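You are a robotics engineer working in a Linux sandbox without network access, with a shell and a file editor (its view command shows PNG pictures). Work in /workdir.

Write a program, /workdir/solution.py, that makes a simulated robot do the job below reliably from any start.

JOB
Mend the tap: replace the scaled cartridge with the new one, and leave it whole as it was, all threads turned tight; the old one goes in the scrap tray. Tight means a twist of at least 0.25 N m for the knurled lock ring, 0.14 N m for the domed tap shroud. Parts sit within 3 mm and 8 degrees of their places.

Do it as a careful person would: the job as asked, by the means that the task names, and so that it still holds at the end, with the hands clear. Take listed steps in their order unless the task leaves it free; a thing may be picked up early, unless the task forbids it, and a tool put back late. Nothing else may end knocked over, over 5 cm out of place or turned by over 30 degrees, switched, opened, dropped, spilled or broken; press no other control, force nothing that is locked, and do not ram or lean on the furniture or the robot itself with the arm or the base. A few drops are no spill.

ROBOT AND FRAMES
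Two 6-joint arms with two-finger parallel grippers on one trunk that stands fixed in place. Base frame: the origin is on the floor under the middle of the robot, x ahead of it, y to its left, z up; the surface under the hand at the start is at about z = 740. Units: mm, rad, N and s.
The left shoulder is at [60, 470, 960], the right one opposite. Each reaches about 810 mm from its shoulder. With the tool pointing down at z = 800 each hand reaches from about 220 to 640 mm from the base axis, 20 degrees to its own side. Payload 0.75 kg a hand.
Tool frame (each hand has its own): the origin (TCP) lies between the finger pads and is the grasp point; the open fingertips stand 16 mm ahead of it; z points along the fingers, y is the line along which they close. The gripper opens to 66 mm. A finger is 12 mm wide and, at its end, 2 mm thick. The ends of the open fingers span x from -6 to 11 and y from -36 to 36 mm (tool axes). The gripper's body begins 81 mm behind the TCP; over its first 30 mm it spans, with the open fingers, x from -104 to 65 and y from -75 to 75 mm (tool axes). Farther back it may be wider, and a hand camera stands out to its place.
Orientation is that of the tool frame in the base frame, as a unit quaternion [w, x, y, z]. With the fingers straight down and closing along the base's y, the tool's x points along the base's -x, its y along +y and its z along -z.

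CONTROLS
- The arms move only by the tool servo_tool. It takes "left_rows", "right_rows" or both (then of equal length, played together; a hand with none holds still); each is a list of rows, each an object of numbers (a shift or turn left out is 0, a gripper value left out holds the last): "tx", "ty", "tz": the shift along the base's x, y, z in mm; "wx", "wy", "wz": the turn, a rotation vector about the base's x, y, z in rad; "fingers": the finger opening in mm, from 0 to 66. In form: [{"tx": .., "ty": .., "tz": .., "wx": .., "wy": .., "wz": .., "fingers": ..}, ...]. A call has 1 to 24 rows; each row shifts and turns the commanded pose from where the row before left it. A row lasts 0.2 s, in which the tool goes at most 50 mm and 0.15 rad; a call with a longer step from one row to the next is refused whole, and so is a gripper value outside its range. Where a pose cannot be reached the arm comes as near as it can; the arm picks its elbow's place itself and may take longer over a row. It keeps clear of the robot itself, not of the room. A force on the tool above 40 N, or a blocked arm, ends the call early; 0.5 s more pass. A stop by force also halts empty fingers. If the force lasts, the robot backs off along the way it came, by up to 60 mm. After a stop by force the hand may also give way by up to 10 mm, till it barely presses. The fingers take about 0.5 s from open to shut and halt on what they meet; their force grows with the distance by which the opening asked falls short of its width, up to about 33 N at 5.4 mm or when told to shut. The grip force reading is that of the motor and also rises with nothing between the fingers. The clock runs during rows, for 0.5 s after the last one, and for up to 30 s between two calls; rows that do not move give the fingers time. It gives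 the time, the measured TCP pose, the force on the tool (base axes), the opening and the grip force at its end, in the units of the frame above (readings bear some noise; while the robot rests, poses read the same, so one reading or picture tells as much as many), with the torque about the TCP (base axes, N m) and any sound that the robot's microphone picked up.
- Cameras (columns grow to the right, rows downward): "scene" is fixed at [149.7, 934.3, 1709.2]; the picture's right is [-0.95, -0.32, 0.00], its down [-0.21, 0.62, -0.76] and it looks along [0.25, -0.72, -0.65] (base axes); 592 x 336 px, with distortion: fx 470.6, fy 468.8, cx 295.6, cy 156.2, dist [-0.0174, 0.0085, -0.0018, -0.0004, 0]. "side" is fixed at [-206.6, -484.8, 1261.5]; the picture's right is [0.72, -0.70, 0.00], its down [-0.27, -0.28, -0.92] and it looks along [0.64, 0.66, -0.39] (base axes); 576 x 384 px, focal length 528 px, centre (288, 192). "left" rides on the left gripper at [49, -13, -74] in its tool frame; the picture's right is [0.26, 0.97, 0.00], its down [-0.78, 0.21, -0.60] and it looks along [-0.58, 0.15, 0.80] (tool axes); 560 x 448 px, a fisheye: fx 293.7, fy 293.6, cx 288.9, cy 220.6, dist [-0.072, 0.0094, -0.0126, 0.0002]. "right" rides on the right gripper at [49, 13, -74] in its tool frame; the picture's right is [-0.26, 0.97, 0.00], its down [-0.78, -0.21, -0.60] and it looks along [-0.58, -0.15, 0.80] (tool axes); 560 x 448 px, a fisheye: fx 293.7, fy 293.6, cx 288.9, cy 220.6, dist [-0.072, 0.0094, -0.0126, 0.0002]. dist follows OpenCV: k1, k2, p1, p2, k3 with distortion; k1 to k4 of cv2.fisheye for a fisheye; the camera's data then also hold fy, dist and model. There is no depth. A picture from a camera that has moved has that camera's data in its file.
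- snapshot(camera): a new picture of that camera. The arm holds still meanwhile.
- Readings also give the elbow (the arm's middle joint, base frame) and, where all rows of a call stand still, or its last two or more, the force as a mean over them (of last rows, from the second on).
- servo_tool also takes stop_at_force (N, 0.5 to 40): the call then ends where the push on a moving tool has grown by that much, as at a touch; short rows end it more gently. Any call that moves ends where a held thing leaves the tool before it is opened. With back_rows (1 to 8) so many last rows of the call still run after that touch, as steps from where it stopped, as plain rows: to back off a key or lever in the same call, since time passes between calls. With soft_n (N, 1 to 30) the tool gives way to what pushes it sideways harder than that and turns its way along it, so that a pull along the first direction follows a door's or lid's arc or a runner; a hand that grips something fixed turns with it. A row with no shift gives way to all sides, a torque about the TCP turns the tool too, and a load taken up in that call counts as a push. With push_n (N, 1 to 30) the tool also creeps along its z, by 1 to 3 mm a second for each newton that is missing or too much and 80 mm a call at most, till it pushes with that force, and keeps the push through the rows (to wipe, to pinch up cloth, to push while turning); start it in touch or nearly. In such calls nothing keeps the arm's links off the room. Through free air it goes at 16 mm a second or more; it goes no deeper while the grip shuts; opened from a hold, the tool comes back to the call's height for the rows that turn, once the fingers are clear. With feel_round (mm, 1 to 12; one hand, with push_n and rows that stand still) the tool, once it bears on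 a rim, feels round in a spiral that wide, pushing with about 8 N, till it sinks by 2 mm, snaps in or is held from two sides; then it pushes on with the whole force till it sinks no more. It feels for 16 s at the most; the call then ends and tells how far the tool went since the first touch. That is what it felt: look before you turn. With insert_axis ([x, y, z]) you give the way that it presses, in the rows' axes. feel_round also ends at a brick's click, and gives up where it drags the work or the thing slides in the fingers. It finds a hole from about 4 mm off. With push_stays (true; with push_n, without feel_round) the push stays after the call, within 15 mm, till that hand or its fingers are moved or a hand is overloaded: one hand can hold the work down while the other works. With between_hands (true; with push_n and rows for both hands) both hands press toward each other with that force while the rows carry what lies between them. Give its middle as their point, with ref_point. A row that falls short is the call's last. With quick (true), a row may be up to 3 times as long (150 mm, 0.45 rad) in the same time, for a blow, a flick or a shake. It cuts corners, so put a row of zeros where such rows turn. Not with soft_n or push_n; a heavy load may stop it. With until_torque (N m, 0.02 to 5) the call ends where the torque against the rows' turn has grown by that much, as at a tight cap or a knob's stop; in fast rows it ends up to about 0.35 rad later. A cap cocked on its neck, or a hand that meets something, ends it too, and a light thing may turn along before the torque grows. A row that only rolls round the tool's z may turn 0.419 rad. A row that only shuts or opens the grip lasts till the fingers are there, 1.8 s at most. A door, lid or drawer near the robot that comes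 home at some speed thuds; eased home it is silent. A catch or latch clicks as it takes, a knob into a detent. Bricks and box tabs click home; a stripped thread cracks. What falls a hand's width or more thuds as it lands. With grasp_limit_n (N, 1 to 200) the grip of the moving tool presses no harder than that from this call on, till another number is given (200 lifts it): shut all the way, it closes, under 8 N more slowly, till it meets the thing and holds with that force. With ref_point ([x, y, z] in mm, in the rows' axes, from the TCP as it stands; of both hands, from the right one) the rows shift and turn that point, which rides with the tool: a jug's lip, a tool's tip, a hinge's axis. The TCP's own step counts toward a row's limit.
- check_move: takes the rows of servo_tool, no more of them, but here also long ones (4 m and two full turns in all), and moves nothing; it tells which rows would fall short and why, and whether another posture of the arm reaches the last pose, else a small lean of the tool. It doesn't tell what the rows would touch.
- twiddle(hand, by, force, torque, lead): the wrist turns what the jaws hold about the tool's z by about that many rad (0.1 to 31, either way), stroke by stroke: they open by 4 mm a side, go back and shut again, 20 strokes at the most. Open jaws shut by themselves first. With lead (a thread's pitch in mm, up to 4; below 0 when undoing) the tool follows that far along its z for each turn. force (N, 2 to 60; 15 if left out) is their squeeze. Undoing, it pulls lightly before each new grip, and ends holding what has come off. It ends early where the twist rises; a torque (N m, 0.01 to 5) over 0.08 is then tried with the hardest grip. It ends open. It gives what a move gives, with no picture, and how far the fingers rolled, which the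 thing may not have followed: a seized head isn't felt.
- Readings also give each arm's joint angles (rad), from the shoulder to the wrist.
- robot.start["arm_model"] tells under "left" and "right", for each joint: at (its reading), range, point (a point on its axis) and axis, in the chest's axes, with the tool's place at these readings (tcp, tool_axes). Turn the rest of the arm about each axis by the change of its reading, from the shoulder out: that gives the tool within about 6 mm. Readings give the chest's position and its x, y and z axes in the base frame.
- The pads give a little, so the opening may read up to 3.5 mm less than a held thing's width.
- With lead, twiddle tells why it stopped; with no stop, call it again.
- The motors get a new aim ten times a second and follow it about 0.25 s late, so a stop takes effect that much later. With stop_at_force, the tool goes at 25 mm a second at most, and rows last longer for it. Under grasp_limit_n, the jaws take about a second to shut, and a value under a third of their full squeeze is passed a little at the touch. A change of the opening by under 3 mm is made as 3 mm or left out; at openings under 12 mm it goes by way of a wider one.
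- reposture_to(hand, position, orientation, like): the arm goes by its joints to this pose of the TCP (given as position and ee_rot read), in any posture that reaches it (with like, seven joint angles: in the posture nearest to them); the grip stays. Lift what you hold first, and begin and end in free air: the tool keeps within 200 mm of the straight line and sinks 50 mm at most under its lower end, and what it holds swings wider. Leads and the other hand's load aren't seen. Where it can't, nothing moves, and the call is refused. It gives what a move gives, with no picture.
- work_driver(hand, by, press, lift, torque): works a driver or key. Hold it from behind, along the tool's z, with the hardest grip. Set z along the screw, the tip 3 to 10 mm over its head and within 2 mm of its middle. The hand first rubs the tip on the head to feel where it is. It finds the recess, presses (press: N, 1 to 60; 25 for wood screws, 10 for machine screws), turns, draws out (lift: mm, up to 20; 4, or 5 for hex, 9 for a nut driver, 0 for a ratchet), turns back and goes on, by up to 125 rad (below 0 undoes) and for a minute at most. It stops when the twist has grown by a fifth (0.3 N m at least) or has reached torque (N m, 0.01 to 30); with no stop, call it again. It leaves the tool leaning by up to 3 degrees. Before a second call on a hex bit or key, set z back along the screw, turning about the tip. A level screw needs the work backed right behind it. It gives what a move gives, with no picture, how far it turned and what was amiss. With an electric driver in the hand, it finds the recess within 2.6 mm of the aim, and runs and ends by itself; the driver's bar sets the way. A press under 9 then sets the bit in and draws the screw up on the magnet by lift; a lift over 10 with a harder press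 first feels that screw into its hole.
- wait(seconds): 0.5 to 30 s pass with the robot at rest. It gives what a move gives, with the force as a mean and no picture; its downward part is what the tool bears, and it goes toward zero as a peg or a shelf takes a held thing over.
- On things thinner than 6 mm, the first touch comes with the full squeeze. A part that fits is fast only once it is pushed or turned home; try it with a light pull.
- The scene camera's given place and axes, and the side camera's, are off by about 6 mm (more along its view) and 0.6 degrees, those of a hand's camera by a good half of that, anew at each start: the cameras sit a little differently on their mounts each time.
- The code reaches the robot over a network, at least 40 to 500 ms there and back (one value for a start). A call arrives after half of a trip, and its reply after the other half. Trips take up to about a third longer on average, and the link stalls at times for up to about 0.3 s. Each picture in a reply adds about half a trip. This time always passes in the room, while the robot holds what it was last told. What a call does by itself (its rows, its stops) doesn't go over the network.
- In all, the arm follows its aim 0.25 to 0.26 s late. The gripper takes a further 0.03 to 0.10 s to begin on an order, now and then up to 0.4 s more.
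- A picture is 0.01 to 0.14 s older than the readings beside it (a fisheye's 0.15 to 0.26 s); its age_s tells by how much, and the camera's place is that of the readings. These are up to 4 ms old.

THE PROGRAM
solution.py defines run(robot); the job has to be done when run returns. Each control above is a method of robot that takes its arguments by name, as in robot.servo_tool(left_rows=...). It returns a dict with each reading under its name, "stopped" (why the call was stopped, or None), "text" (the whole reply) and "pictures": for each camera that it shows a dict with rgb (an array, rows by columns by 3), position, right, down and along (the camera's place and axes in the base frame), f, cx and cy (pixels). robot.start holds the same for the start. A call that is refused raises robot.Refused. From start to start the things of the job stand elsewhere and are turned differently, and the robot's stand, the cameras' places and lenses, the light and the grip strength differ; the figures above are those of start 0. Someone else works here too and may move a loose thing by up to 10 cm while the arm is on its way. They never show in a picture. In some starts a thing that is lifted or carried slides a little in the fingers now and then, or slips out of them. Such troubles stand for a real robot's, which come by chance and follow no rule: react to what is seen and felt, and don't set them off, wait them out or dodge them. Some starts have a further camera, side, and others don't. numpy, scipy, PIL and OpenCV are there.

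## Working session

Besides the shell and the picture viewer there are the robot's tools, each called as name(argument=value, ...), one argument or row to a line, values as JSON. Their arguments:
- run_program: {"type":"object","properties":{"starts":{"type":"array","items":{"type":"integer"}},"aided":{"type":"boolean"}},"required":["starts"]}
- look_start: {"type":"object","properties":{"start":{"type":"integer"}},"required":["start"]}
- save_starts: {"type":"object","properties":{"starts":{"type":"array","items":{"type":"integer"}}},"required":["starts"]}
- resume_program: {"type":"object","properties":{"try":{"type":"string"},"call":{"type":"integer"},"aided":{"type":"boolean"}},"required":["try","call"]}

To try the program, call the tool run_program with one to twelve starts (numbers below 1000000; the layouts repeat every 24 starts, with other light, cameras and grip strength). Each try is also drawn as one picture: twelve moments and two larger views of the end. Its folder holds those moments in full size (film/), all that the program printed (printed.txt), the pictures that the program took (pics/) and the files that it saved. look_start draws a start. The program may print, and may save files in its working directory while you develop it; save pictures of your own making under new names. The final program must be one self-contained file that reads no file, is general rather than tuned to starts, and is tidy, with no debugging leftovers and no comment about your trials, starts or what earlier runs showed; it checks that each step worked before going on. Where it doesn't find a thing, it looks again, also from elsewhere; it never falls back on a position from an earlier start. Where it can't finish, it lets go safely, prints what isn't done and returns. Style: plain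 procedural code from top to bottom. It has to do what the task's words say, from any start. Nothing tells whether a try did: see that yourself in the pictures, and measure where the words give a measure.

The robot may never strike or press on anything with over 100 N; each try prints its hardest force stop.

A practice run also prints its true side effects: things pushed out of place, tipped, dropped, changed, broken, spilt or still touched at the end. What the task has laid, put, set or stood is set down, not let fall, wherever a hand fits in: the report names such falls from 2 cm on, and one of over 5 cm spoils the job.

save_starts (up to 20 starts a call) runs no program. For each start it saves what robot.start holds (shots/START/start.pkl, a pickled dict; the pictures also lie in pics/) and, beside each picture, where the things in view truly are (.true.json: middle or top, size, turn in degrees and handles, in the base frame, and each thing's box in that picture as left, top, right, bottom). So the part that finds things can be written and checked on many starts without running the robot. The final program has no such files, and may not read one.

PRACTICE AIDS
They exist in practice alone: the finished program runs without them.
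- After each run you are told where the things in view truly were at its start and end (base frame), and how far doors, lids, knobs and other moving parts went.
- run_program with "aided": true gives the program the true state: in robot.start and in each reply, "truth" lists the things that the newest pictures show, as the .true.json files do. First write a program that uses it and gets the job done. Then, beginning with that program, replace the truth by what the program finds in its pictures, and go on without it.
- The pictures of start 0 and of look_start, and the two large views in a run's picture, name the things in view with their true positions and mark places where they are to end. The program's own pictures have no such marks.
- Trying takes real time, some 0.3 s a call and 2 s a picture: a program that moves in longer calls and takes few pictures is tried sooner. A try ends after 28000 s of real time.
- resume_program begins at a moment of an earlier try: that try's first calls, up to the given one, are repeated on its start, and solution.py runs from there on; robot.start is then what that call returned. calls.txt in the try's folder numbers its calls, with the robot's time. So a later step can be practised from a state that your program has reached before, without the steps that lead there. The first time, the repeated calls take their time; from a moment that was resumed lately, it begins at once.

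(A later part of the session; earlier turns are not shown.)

```bash
cd /workdir && wc -l src/*.py && cat build.sh && ls runs | tail -8
```

```text
  308 src/a_arm.py
  234 src/b_cam.py
  107 src/bz_parts.py
   90 src/c2_fit.py
  121 src/c_see.py
  109 src/d_room.py
  127 src/dev.py
  123 src/e_find.py
  191 src/f_handle.py
  359 src/g_job.py
 1769 total
#!/bin/bash
# usage: build.sh experiment.py  (dev build);  build.sh final
cd /workdir/src; cat a_arm.py <(echo; echo) b_cam.py <(echo) bz_parts.py c_see.py c2_fit.py d_room.py e_find.py f_handle.py g_job.py > ../tmp/clean.py
cat ../tmp/clean.py dev.py <(echo) > ../tmp/sol.py
if [ "$1" = final ]; then cp ../tmp/clean.py ../solution.py; else cat ../tmp/sol.py ${1:+../$1} > ../solution.py; fi
028_start55
028_start56
028_start57
028_start58
028_start59
028_start60
029_start59
030_start59
```

```bash
cd /workdir && cat src/a_arm.py src/b_cam.py src/bz_parts.py
```

```text
"""Mend the mixer tap: strip it, swap the cartridge, and build it up again.

Lengths are in mm and angles in rad. Poses are true ones: the program first
measures the errors of the arm and its camera against the pattern of the table.
"""
from heapq import nlargest
from itertools import combinations, product
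from types import SimpleNamespace

import cv2
import numpy as np
from scipy.spatial.transform import Rotation

# ---------------------------------------------------------------- the robot
HANDS = ("left", "right")
SIDE = {"left": -1, "right": 1}
TABLE = 740.0
UP = np.array([0.0, 0.0, 1.0])
DOWN = np.diag([-1.0, 1.0, -1.0])
LINKS = np.array([[0, 0, 0], [59.55, 0, 300], [300, 0, 0], [0, 0, 0], [0, 0, 0], [199.8, 0, 0]])
JOINT_LOW = np.array([-3.0, -1.7, 0.40, -1.5, 0.3, -2.9])
JOINT_HIGH = np.array([3.0, 1.17, 3.0, 1.5, 2.05, 2.9])
DEAD_BAND = np.array([5.5, 15.0, 9.0, 1.5, 2.0, 5.0]) / 1000   # friction holds a joint this far from its aim
GIVE = np.array([0, 1 / 265, 1 / 227, 0, 0, 0]) / 1000         # how far shoulder and elbow yield to a N mm
TIP = 16.0                                                     # fingertips ahead of the TCP
PAD_X = 3.0                                                    # middle of the pads, along the tool's x
OPEN = 66.0
REACH = 597.0                                                  # from shoulder to wrist, with the elbow still bent

S = SimpleNamespace()   # all that is known in this run


class Trouble(Exception):
    """A step that could not be done."""


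def turn(vector):
    return cv2.Rodrigues(np.asarray(vector, float))[0]


def turn_vector(matrix):
    return Rotation.from_matrix(matrix).as_rotvec()


def about_z(angle):
    return turn(UP * angle)


def wrap(angle, period=2 * np.pi):
    return (angle + period / 2) % period - period / 2


def at(xy, z):
    return np.array([xy[0], xy[1], z], float)


def heading(angle):
    return np.array([np.cos(angle), np.sin(angle), 0.0])


def bearing(vector):
    return np.arctan2(vector[1], vector[0])


def unit(vector):
    return vector / (np.linalg.norm(vector) + 1e-12)


def apart(a, b):
    return np.hypot(a[0] - b[0], a[1] - b[1])


# ---------------------------------------------------------------- kinematics
def forward(hand, q):
    """Tool position, tool axes and Jacobian of the ideal arm."""
    side = SIDE[hand]
    axes = np.array([[0, 0, side], [0, 1, 0], [0, 1, 0], [side, 0, 0], [0, 1, 0], [side, 0, 0]])
    p, R, points, directions = S.shoulder[hand], np.eye(3), [], []
    for axis, link, angle in zip(axes, LINKS, q - np.array([0, 0, np.pi / 2, 0, 0, 0])):
        points.append(p)
        directions.append(R @ axis)
        R = R @ turn(axis * angle)
        p = p + R @ link
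    jacobian = np.r_[np.cross(directions, p - np.array(points)).T, np.transpose(directions)]
    return p, R @ np.array([[0, 0, 1], [0, 1, 0], [-1, 0, 0]]), jacobian


def inverse(hand, p, R, q):
    """Joint angles of the ideal arm for a pose, near q."""
    q, weight = np.array(q, float), np.array([1, 1, 1, 200, 200, 200])
    for _ in range(60):
        here, axes, jacobian = forward(hand, q)
        error = np.r_[p - here, turn_vector(R @ axes.T)] * weight
        if np.linalg.norm(error) < 0.01:
            break
        jacobian = jacobian * weight[:, None]
        step = np.linalg.solve(jacobian.T @ jacobian + 20 * np.eye(6), jacobian.T @ error)
        q += step * min(1, 0.3 / (abs(step).max() + 1e-9))
        q[2] = max(q[2], 0.22)
    return q


def read_pose(hand):
    w, x, y, z = S.reading[hand + "_ee_rot"]
    return np.array(S.reading[hand + "_position"], float), Rotation.from_quat([x, y, z, w]).as_matrix()


def joints(hand):
    return inverse(hand, *read_pose(hand), np.delete(S.reading[hand + "_joint angles"], 2))


def true_pose(hand, q, errors):
    """The errors: six joint offsets, the camera's shift and turn, the shoulder's shift and turn (mm, mrad)."""
    p, R, _ = forward(hand, q + errors[:6] / 1000)
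    lean, shoulder = turn(errors[15:] / 1000), S.shoulder[hand]
    return shoulder + errors[12:15] + lean @ (p - shoulder), lean @ R


def tool(hand):
    return true_pose(hand, joints(hand), S.errors[hand])


def joints_for(hand, p, R, near):
    """The joint readings at which the tool truly has this pose."""
    errors, shoulder = S.errors[hand], S.shoulder[hand]
    lean, offsets = turn(errors[15:] / 1000).T, errors[:6] / 1000
    return inverse(hand, shoulder + lean @ (p - shoulder - errors[12:15]), lean @ R, near + offsets) - offsets


def outward(hand, xy):
    return bearing(at(xy, 0) - S.shoulder[hand])


def hand_axes(hand, xy, roll=0.0, lean=0.0):
    """Fingers down, rolled out of the plane of the arm and leaning away from the hand's camera."""
    return about_z(outward(hand, xy) + roll) @ turn([0, -lean, 0]) @ DOWN


def posture(hand, p, R):
    """The joint readings for a pose with the elbow up and the forearm unrolled."""
    side, out = SIDE[hand], outward(hand, p - 200 * R[:, 2])
    roll = wrap(np.arctan2(R[1, 1], R[0, 1]) - np.pi / 2 - out)
    return joints_for(hand, p, R, np.array([side * out, 0.6, 1.1, 0, 1.3, -side * roll]))


def stretch(hand, p, R):
    return np.linalg.norm(p - 200 * R[:, 2] - S.shoulder[hand] - S.errors[hand][12:15])


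def within_reach(hand, p, R, point=np.zeros(3)):
    """A pose, leant about a point of the tool as far as it takes for the wrist to get there."""
    pivot, hinge = p + R @ point, heading(outward(hand, p) - np.pi / 2)
    for _ in range(150):
        if stretch(hand, p, R) < REACH:
            break
        R = turn(0.004 * hinge) @ R
        p = pivot - R @ point
    return p, R


def strain(hand, p, R):
    """How much a pose twists the wrist and stretches the arm; infinite if it is out of reach."""
    if stretch(hand, p, R) > REACH:
        return np.inf
    q = posture(hand, p, R)
    if np.any(q < JOINT_LOW) or np.any(q > JOINT_HIGH) or np.linalg.norm(true_pose(hand, q, S.errors[hand])[0] - p) > 0.5:
        return np.inf
    return 0.1 * abs(q[5]) + 0.2 * abs(q[3]) + 0.01 * max(0, stretch(hand, p, R) - 550)


# ---------------------------------------------------------------- motion
def servo(hand, rows, **options):
    for first in range(0, len(rows), 24):
        try:
            S.reading = S.robot.servo_tool(**{hand + "_rows": rows[first:first + 24]}, **options)
        except S.robot.Refused:
            S.aim[hand] = joints(hand)
            raise Trouble("a move was refused")
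        S.snapped |= "snap" in S.reading["text"]
        if S.reading["stopped"]:
            S.aim[hand] = joints(hand)
            if "left the tool" in S.reading["stopped"]:
                raise Trouble("the part slipped out of the fingers")
            break
    return S.reading["stopped"]


def row(shift, spin=(0, 0, 0)):
    return dict(zip(("tx", "ty", "tz", "wx", "wy", "wz"), map(float, (*shift, *spin))))


def command(hand, q):
    """The pose that has to be commanded for the joints to be drawn to q in spite of their weight."""
    radius = 306 * np.sin(q[1] + 0.196) + 300 * np.sin(q[1] + q[2])
    return forward(hand, q - np.array([0, 0.07 * (radius - 200), 0, 0, 14, 0]) / 1000)[:2]


def aim_along(hand, aims, rest=1, **options):
    """Lead the joints' aims through these angles. The arm follows them as far as friction and contact let it."""
    poses, rows = [command(hand, q) for q in [S.aim[hand], *aims]], []
    for (p0, R0), (p1, R1) in zip(poses, poses[1:]):
        shift, spin = p1 - p0, turn_vector(R1 @ R0.T)
        only_rolls = np.linalg.norm(shift) < 1e-6 and np.linalg.norm(np.cross(spin, R0[:, 2])) < 1e-6
        pieces = int(max(np.linalg.norm(shift) / 49, np.linalg.norm(spin) / (0.41 if only_rolls else 0.148))) + 1
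        rows += [row(shift.round(5) / pieces, spin / pieces)] * pieces
    S.aim[hand] = aims[-1]
    return servo(hand, rows + [{}] * rest, **options)


def follow(hand, path, rest=1, free=True, **options):
    """Lead the joints along a path, a row for each point, taking up their dead bands as they reverse.

    In free air the place where the joints end tells anew where their aims lie.
    """
    q = first = joints(hand)
    slack, aims = np.clip(S.aim[hand] - q, -DEAD_BAND, DEAD_BAND), []
    for ahead in path:
        moving = abs(ahead - q) * len(path) > 0.0004
        slack = np.where(moving, DEAD_BAND * np.sign(ahead - q), slack * 0.7 ** (1 / len(path)))
        if not aims and len(path) > 1:
            aims.append(q + slack)
        q = ahead
        aims.append(q + slack)
    stopped = aim_along(hand, aims, rest, **options)
    if free and stopped:
        raise Trouble("the %s arm was stopped on its way" % hand)
    if free:
        lag = np.clip(S.aim[hand] - joints(hand), -DEAD_BAND, DEAD_BAND)
        S.aim[hand] = joints(hand) + np.where(abs(q - first) > 0.06, slack, lag)
    return stopped


def way(hand, p, R, step):
    """Poses, so many mm apart at the most, on the straight way to a pose. They turn the way that the wrist allows."""
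    q, (p0, R0) = joints(hand), tool(hand)
    roll = wrap(bearing(R[:, 1]) - bearing(R0[:, 1]))
    if abs(roll) > 1.0:
        goal = posture(hand, p, R)
        expected = SIDE[hand] * ((goal[0] - q[0]) - (goal[5] - q[5]))
        roll = expected + wrap(roll - expected)
    lean = turn_vector(R @ (about_z(roll) @ R0).T)
    count = int(max(np.linalg.norm(p - p0) / step, (abs(roll) + np.linalg.norm(lean)) / 0.135)) + 1
    return [(p0 + share * (p - p0), turn(share * lean) @ about_z(share * roll) @ R0) for share in np.arange(1, count + 1) / count]


def trace(hand, poses, **options):
    path, pivot = [joints(hand)], S.load[hand].held[0] if S.load[hand] else np.zeros(3)
    for p, R in poses:
        path.append(joints_for(hand, *within_reach(hand, p, R, pivot), path[-1]))
    return follow(hand, path[1:], **options)


def move(hand, p, R=None, step=35.0, **options):
    return trace(hand, way(hand, p, tool(hand)[1] if R is None else R, step), **options)


def trim(hand, p, R, point=np.zeros(3), across=0.6, along=1.0, angle=0.016, tries=10):
    """Close in on a pose in free air, above all with this point of the tool.

    The wrist, which sticks least, makes the finest steps.
    """
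    (p, R), weight = within_reach(hand, p, R, point), np.array([1, 1, 0.5, 30, 30, 30])
    for _ in range(tries):
        here, axes = tool(hand)
        error = np.r_[p + R @ point - here - axes @ point, turn_vector(R @ axes.T)]
        if np.hypot(*error[:2]) < across and abs(error[2]) < along and np.linalg.norm(error[3:]) < angle:
            return True
        q = joints(hand)
        jacobian = forward(hand, q)[2]
        jacobian[:3] += np.cross(jacobian[3:].T, axes @ point).T
        for used in ([3, 4, 5], [2, 3, 4, 5], [0, 2, 3, 4, 5], [0, 1, 2, 3, 4, 5]):
            step = np.zeros(6)
            step[used] = np.linalg.lstsq(jacobian[:, used] * weight[:, None], error * weight, rcond=0.004)[0]
            left = error - jacobian @ step
            if abs(left[2]) < 0.7 * along and np.linalg.norm(left[3:]) < 0.7 * angle:
                break
        follow(hand, [q + 0.85 * step])
    return False


def spin(hand, angle, step=2.8, rest=1, **options):
    """Roll the wrist alone, anticlockwise as seen from above."""
    roll = np.array([0, 0, 0, 0, 0, -SIDE[hand] * angle])
    count = int(np.ceil(abs(angle) / step))
    return aim_along(hand, [S.aim[hand] + roll * (k + 1) / count for k in range(count)], rest, **options)


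def bear(hand, p, R, force):
    """Go to a pose in touch and push straight down there. Only the joints that carry the push aim beyond the pose."""
    q = joints(hand)
    goal = joints_for(hand, p, R, q) - force * forward(hand, q)[2][2] * GIVE
    return follow(hand, np.linspace(q, goal, 4 + force // 3)[1:], rest=2, free=False)


def relax(hand):
    """Stop pressing on whatever the hand or its load touches."""
    aim_along(hand, [joints(hand)], rest=2)


def set_fingers(hand, opening, **options):
    servo(hand, [{"fingers": float(np.clip(opening, 0, OPEN))}, {}], **options)
    return width_of(hand)


def width_of(hand):
    return S.reading[hand + "_grip_width"]


# ---------------------------------------------------------------- cameras
TABLE_COLOUR = np.float32([100, 145, 150])
CHART_ORIGIN = np.array([160, -380])     # the chart of the table's pattern has one pixel a mm
CHART_SIZE = (600, 980)
ERROR_SPREAD = np.r_[20, 15, 15, 50, 40, 50, [4] * 3, [7] * 3, 15, 15, 5, 8, 8, 1]


def given_pose(picture):
    u, _, v = np.linalg.svd(np.array([picture["right"], picture["down"], picture["along"]], float).T)
    return np.array(picture["position"], float), u @ v


def camera_pose(hand, q, errors):
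    p, R = true_pose(hand, q, errors)
    offset, axes = S.mount[hand]
    return p + R @ (offset + errors[6:9]), R @ turn(errors[9:12] / 1000) @ axes


def lens(picture, points):
    """Pixels of points that are given in the camera's axes."""
    x, y, z = np.moveaxis(np.asarray(points, float), -1, 0)
    k = picture.get("dist", np.zeros(5))
    if picture.get("model") == "fisheye":
        radius = np.hypot(x, y) + 1e-9
        angle = np.minimum(np.arctan2(radius, z), 1.3)
        scale = angle * np.polyval([k[3], k[2], k[1], k[0], 1], angle ** 2) / radius
    else:
        z = np.maximum(z, 1)
        scale = np.polyval([k[1], k[0], 1], np.minimum((x * x + y * y) / z ** 2, 2)) / z
    return np.stack([picture["f"] * x * scale + picture["cx"],
                     picture.get("fy", picture["f"]) * y * scale + picture["cy"]], -1)


def project(view, points):
    return lens(view.picture, (np.asarray(points, float) - view.p) @ view.R)


def sample(image, pixels, outside=0.0):
    """Values of an image at a two-dimensional array of pixels."""
    pixels = pixels.astype(np.float32)
    return cv2.remap(image, pixels[..., 0], pixels[..., 1], cv2.INTER_LINEAR, borderValue=(outside,) * 3)


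def blur(image, sigma):
    return cv2.GaussianBlur(image.astype(np.float32), (0, 0), sigma)


def make_view(picture, p, R):
    """A picture with its pose, where it shows the bare table, and the gains that make the table always look the same."""
    pixels = blur(picture["rgb"], 2)[::3, ::3].reshape(-1, 3) + 1
    pixels = pixels[pixels.sum(1) > 0.6 * np.percentile(pixels.sum(1), 75)]
    pixels = pixels[abs(np.log(pixels[:, 2] / pixels[:, 1])) < 0.25]
    teal = np.log(pixels[:, 1] * pixels[:, 2] / pixels[:, 0] ** 2) / 2
    gains = TABLE_COLOUR / np.median(pixels[teal > np.percentile(teal, 90) - 0.15], 0)
    r, g, b = np.moveaxis(np.log((blur(picture["rgb"] * gains, 1.5) + 3) / (TABLE_COLOUR + 3)), -1, 0)
    other = (abs(r - (g + b) / 2) > 0.2) | (abs(b - g) > 0.1) | (g < -0.6) | (g > 0.4)
    _, labels, stats, _ = cv2.connectedComponentsWithStats(other.astype(np.uint8))
    bare = cv2.erode(np.uint8(~other | (stats[:, 4] < 80)[labels]), np.ones((7, 7)), borderType=cv2.BORDER_CONSTANT, borderValue=0)
    return SimpleNamespace(picture=picture, p=p, R=R, gains=gains, bare=bare, maps={})


def colours(view):
    return view.picture["rgb"] * view.gains
< truncated lines 372-376 >
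    if hand not in S.mount:
        tcp, axes = read_pose(hand)
        S.mount[hand] = ((p - tcp) @ axes, axes.T @ R)
    offset, axes = S.mount[hand]
    q = inverse(hand, p - R @ axes.T @ offset, R @ axes.T, joints(hand))
    view = make_view(picture, *camera_pose(hand, q, S.errors[hand]))
    view.hand, view.q, view.opening = hand, q, width_of(hand)
    return view


# ---------------------------------------------------------------- the table's pattern as a ruler
def table_pixels(view):
    """For each cell of the chart its pixel in the view, and how finely the view resolves it."""
    cells = np.stack(np.meshgrid(*(np.arange(0, n, 4) + 1.5 for n in CHART_SIZE), indexing="ij"), -1) + CHART_ORIGIN
    local = (np.dstack([cells, np.full(cells.shape[:2], TABLE)]) - view.p) @ view.R
    distance = np.linalg.norm(local, axis=2)
    grain = distance ** 2 / (view.p[2] - TABLE) / view.picture["f"]
    fineness = (local[..., 2] > 0.5 * distance) * (grain < 2.4) / (0.6 + grain ** 2)
    return (cv2.resize(a.astype(np.float32), CHART_SIZE[::-1]) for a in (lens(view.picture, local), fineness))


def table_pattern(view):
    """The mottling of the bare table as seen from above, and a weight for each cell."""
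    pixels, fineness = table_pixels(view)
    mask = ((sample(np.float32(view.bare), pixels) > 0.9) & (fineness > 0.05)).astype(np.float32)
    grey = sample(blur(np.log(colours(view) @ np.float32([0.5, 0.3, 0.2]) + 5), 0.5), pixels) * mask
    fine, broad = (blur(grey, sigma) / (blur(mask, sigma) + 1e-4) for sigma in (1.2, 5))
    return np.clip(fine - broad, -0.05, 0.08) * mask, fineness * mask


def match_patterns(first, second, reach, half=16, spacing=20):
    """Pairs of table points at which two patterns show the same patch."""
    shared = cv2.blur(((first[1] > 0) & (second[1] > 0)).astype(np.float32), (2 * half + 1,) * 2)
    wide, pairs = half + reach, []
    for i, j in np.argwhere(shared[wide:-wide:spacing, wide:-wide:spacing] > 0.93) * spacing + wide:
        score = cv2.matchTemplate(second[0][i - wide:i + wide + 1, j - wide:j + wide + 1],
                                  first[0][i - half:i + half + 1, j - half:j + half + 1], cv2.TM_CCOEFF_NORMED)
        a, b = np.unravel_index(score.argmax(), score.shape)
        if score[a, b] < 0.5 or not (0 < a < 2 * reach and 0 < b < 2 * reach):
            continue
        shift = [k - reach + (s[2] - s[0]) / (2 * (2 * s[1] - s[0] - s[2]) + 1e-9)
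                 for k, s in ((a, score[a - 1:a + 2, b]), (b, score[a, b - 1:b + 2]))]
        pairs.append([[i, j], [i + shift[0], j + shift[1]]])
    pairs = np.reshape(pairs, (-1, 2, 2)) + CHART_ORIGIN
    return np.dstack([pairs, np.full((len(pairs), 2), TABLE)])


def on_table(p, R, rays):
    rays = rays @ R.T
    return (p + rays * (TABLE - p[2]) / rays[:, 2:])[:, :2]


def robust_fit(misfit, prior, start, scales):
    """Least squares in which misfits beyond a scale, which shrinks from round to round, count little."""
    x = np.array(start, float)
    for scale in scales:
        r = np.r_[misfit(x), prior(x)]
        slopes = np.array([np.r_[misfit(x + step), prior(x + step)] - r for step in np.eye(len(x)) * 1e-3]).T * 1e3
        weight = 1 / (1 + (r / scale) ** 2)
        weight[len(r) - len(prior(x)):] = 1
        x -= np.linalg.solve(slopes.T @ (slopes * weight[:, None]) + 1e-9 * np.eye(len(x)), slopes.T @ (weight * r))
    return x


def tie_views(view, others, reach, count=4):
    """Lines of sight to the same table points, between a view and those that overlap it most."""
    pattern = table_pattern(view)
    candidates, ties = ((other, table_pattern(other)) for other in others), []
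    for other, second in nlargest(count, candidates, key=lambda candidate: np.count_nonzero(pattern[1] * candidate[1][1])):
        pairs = match_patterns(pattern, second, reach, spacing=28)
        ties.append((view, other, (pairs[:, 0] - view.p) @ view.R, (pairs[:, 1] - other.p) @ other.R))
    return ties


def finger_edges(hand, views):
    """Lines of sight to the end edges of the open fingers, each with the side that it belongs to."""
    grey = blur(np.percentile([colours(view).mean(2) for view in views], 60, axis=0), 0.8)
    offset, axes = S.mount[hand]
    errors, found = S.errors[hand], []
    offset, axes = offset + errors[6:9], turn(errors[9:12] / 1000) @ axes
    for side in (-1, 1):
        x, y = np.meshgrid(np.linspace(1.5, 5.5, 5), side * np.arange(29, 38, 0.05), indexing="ij")
        rays = (np.dstack([x, y, np.full(x.shape, TIP)]) - offset) @ axes
        profile = sample(grey, lens(views[0].picture, rays)).mean(0)
        fall = np.clip(profile[:-8] - profile[8:], 0, None)
        fall = np.clip(fall - 0.6 * fall.max(), 0, None)
        found.append((side, rays[2, 4 + int(round(fall @ np.arange(len(fall)) / (fall.sum() + 1e-9)))]))
    return found


def tie_gaps(ties, poses):
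    """How far apart tied lines of sight meet the table, if some views had these poses."""
    return np.concatenate([on_table(*poses.get(id(a), (a.p, a.R)), rays_a) - on_table(*poses.get(id(b), (b.p, b.R)), rays_b)
                           for a, b, rays_a, rays_b in ties]).ravel()


def fit_errors(hand, views, ties, edges, scales):
    """Find the arm's errors from the table points that its views share."""
    def misfit(errors):
        return tie_gaps(ties, {id(view): camera_pose(hand, view.q, errors) for view in views})

    def prior(errors):
        offset, axes = S.mount[hand][0] + errors[6:9], turn(errors[9:12] / 1000) @ S.mount[hand][1]
        gaps = [offset[1] + (axes @ ray)[1] * (TIP - offset[2]) / (axes @ ray)[2] - side * views[0].opening / 2
                for side, ray in edges]
        return np.r_[1.5 * errors / ERROR_SPREAD, 6 * np.array(gaps)]

    S.errors[hand] = robust_fit(misfit, prior, S.errors[hand], scales)
    for view in views:
        view.p, view.R = camera_pose(hand, view.q, S.errors[hand])


def survey(hand, poses):
    """Take pictures from these poses and refine the arm's errors with each."""
    views = [view for view in S.views if view.hand == hand]
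    for p, R in poses:
        move(hand, p, R, rest=3)
        view = snap(hand)
        S.ties[hand] += tie_views(view, views, 26)
        S.views.append(view)
        views.append(view)
        if S.ties[hand]:
            fit_errors(hand, views, S.ties[hand], [], (10, 5, 3, 1.5, 1))


def finish_survey(hand):
    """Match an arm's views closely with each other and with the other arm's, bring in its fingertips, and draw the chart."""
    views = [view for view in S.views if view.hand == hand]
    foreign = [view for view in S.views if view.hand != hand]
    for reach, far, scales in ((8, 45, (30, 15, 8, 4, 2, 1)), (4, 8, (2, 1, 0.5, 0.5))):
        own = [tie for view in views for tie in tie_views(view, [v for v in views if v is not view], reach)]
        shared = [tie for view in views for tie in tie_views(view, foreign, far, 2)]
        fit_errors(hand, views, own + shared, finger_edges(hand, views), scales)
    for ties in (own, shared) if foreign else (own,):
        agreeing = abs(tie_gaps(ties, {})) < 0.8
        if agreeing.sum() < max(100, 0.6 * len(agreeing)):
            raise Trouble("the %s arm could not be measured against the table" % hand)
    total, weights = sum(np.array([pattern * weight, weight]) for pattern, weight in map(table_pattern, S.views))
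    S.chart = (total / (weights + 1e-9), weights)


def look(hand):
    """A new picture from the hand, once it is still, with its pose refined against the chart."""
    servo(hand, [{}])
    view = snap(hand)
    pairs = match_patterns(table_pattern(view), S.chart, 7, spacing=14)
    if len(pairs) >= 8:
        rays = (pairs[:, 0] - view.p) @ view.R
        drift = robust_fit(
            lambda x: (on_table(view.p + x[:3], turn(x[3:] / 1000) @ view.R, rays) - pairs[:, 1, :2]).ravel(),
            lambda x: x * [1, 1, 1, 0.3, 0.3, 0.3], np.zeros(6), (3, 1, 0.5, 0.5))
        view.p, view.R = view.p + drift[:3], turn(drift[3:] / 1000) @ view.R
    return view


def begin(robot):
    S.robot, S.reading = robot, robot.start
    chest = np.array(robot.start["chest position"], float).round()
    S.shoulder = {hand: chest + robot.start["arm_model"][hand]["point"][1] for hand in HANDS}
    S.errors = {hand: np.zeros(18) for hand in HANDS}
    S.aim = {hand: joints(hand) for hand in HANDS}
    S.ties = {hand: [] for hand in HANDS}
    S.load = {hand: None for hand in HANDS}
    S.mount, S.views, S.working, S.tray, S.snapped = {}, [], "left", None, False


# ---------------------------------------------------------------- the parts
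def make_part(name, colour, profile, boxes=(), pitch=0.0, squeeze=200, tipping=0.3, clear=918, least_colour=0.5, **figures):
    """A part is a turned profile (radius, height) and some boxes (two corners each).

    Its frame has its origin in the middle of its underside; its x points to the lever's bar or the cartridge's lug.
    seat, entry, clear: the height of its underside when it is home, where it starts to fit closely, and clear of the tap.
    least_colour: so much of it shows its colour at least.
    hold, width, squeeze: the height at which it is gripped, the opening there, and the force that it bears.
    tipping: from this tilt it still falls back onto its underside.
    """
    profile, boxes = np.array(profile, float), np.reshape(boxes, (-1, 2, 3)).astype(float)
    section = cv2.fillPoly(np.zeros((400, 400), np.uint8), [np.int32(profile * 4 + 50)], 1)
    section[:, :50] = section[:, 50:51]
    hull = [circle(r, z, np.arange(0, 6.2, np.pi / 8)) for r, z in profile]
    hull += [[(x, y, z) for x in spaced(*box[:, 0], 12) for y in box[:, 1] for z in box[:, 2]] for box in boxes]
    hull = np.vstack(hull)
    return SimpleNamespace(name=name, colour=colour, profile=profile, boxes=boxes, pitch=pitch, squeeze=squeeze,
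                           tipping=tipping, section=cv2.erode(section, np.ones((5, 5))), hull=hull,
                           clear=clear, least_colour=least_colour,
                           radius=profile[:, 0].max(), height=hull[:, 2].max(), **figures)


def spaced(start, end, spacing):
    count = int(np.linalg.norm(np.subtract(end, start)) / spacing) + 1
    return start + np.multiply.outer((np.arange(count) + 0.5) / count, np.subtract(end, start))


def circle(radius, height, angles):
    return np.stack(np.broadcast_arrays(radius * np.cos(angles), radius * np.sin(angles), height), -1)


CARTRIDGE = dict(profile=[(0, 0), (17.4, 0), (17.4, 8), (17.4, 35), (16.4, 36), (11.9, 36), (11.9, 57), (10.8, 58), (0, 58)],
                 seat=826, entry=856, clear=872, hold=47, width=22.7, tipping=0.15)
STEM, LUG = [(-5, -5, 58), (5, 5, 76.8), (-4, -4, 77.9), (4, 4, 78)], [(16, -4, 20), (20.5, 4, 30)]
OLD = make_part("scaled cartridge", "brown", boxes=STEM, **CARTRIDGE)
NEW = make_part("new cartridge", "blue", boxes=STEM + LUG, **CARTRIDGE)
WASHER = make_part("thrust washer", "white", [(12.3, 0), (19.5, 0), (19.5, 6), (12.3, 6)],
                   seat=862, entry=884, hold=3, width=37.0, squeeze=15, tipping=0.7, least_colour=0.2)
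LOCK = make_part("lock ring", "brass", [(21, 0), (23.6, 0), (23.8, 27.7), (12.3, 27.7), (12.3, 23.5), (21, 23.5)],
                 seat=844.5, entry=868, hold=13, width=46.4, pitch=1.5)
LIMIT = make_part("hot limit ring", "red", [(12.4, 0), (16.9, 0), (16.9, 9), (12.4, 9)],
                  seat=872, entry=884, hold=4.5, width=32.4, squeeze=20, tipping=0.7, least_colour=0.25)
SHROUD = make_part("shroud", "chrome", [(24.5, 0), (26.7, 0), (26.7, 35.3), (22.5, 44.3), (13.3, 47.2), (13.3, 34), (24.5, 34)],
                   seat=840, entry=872, hold=18, width=52.2, pitch=1.0, least_colour=0.22)
LEVER = make_part("lever", "chrome", [(0, 0), (20, 0), (20, 21), (17.2, 25), (0, 25)], [(18, -6.5, 14), (92, 6.5, 22)],
                  seat=889, entry=904, hold=12, width=38.1, tipping=0.75, least_colour=0.45)
STACK = [WASHER, LOCK, LIMIT, SHROUD, LEVER]      # what sits on the cartridge, from the bottom up
PARTS = [OLD, NEW, *STACK]


def middle_of(part, p, R):
    return p + R[..., 2] * part.height / 2


def tilt_of(R):
    return np.arccos(np.clip(R[2, 2], -1, 1))


def inside(part, points):
    """Which of these points of a part's frame lie well within its material."""
    cell = np.clip(np.stack([points[..., 2], np.hypot(points[..., 0], points[..., 1])]) * 4 + 50.5, 0, 399).astype(int)
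    within = part.section[cell[0], cell[1]] > 0
    for low, high in part.boxes:
        within |= np.all((points > low + 0.4) & (points < high - 0.4), -1)
    return within


def outline(part, eye, spacing=2.5):
    """What shows of a part from a point of its frame: edge points with their tangents, and surface points with their area."""
    edges, skin = [], []
    for (r0, z0), (r1, z1) in zip(part.profile, np.roll(part.profile, -1, 0)):
        if r0:
            angles = spaced(0, 2 * np.pi, spacing / r0)
            edges.append(np.c_[circle(r0, z0, angles), circle(1, 0, angles + np.pi / 2)])
        length = np.hypot(z1 - z0, r1 - r0)
        outwards, upwards = (z1 - z0) / length, (r0 - r1) / length
        grazing = (r0 + upwards / outwards * (z0 - eye[2])) / (np.hypot(*eye[:2]) + 1e-9) if outwards > 0 else 2
        for angle in bearing(eye) + np.arccos(grazing) * np.array([-1, 1]) if abs(grazing) < 1 else ():
            line = spaced(circle(r0, z0, angle), circle(r1, z1, angle), spacing)
            edges.append(np.c_[line, np.tile(circle(r1 - r0, z1 - z0, angle) / length, (len(line), 1))])
        rings = spaced((r0, z0), (r1, z1), 2 * spacing)
        for r, z in rings[rings[:, 0] > 0]:
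            angles = spaced(0, 2 * np.pi, 2 * spacing / r)
            area = length / len(rings) * 2 * np.pi * r / len(angles)
            skin.append(np.c_[circle(r, z, angles), area * circle(outwards, upwards, angles)])
    for box in part.boxes:
        for axis, along in enumerate(np.diag(box[1] - box[0])):
            for a, b in ((0, 0), (0, 1), (1, 0), (1, 1)):
                start = box[np.roll([0, a, b], axis), [0, 1, 2]]
                line = spaced(start, start + along, spacing)
                edges.append(np.c_[line, np.tile(np.eye(3)[axis], (len(line), 1))])
    if part is LEVER:
        line = spaced((22, 0, 18), (92, 0, 18), 2 * spacing)
        skin.append(np.c_[line, np.tile(20 * spacing * eye / np.linalg.norm(eye), (len(line), 1))])

    def seen(rows, first):
        rays = (eye - rows[:, :3]) / np.linalg.norm(eye - rows[:, :3], axis=1, keepdims=True)
        steps = np.r_[0:4:0.7, 4:60:1.5]
        return ~inside(part, rows[:, None, :3] + steps[steps >= first, None] * rays[:, None]).any(1), rays

    edges, skin = np.vstack(edges), np.vstack(skin)
    shown, rays = seen(skin, 8 if part is LEVER else 0)
    area = (skin[:, 3:] * rays).sum(1)
    edges, shown = edges[seen(edges, 0)[0]], shown & (area > 0)
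    return edges[:, :3], edges[:, 3:], skin[shown, :3], area[shown]
```

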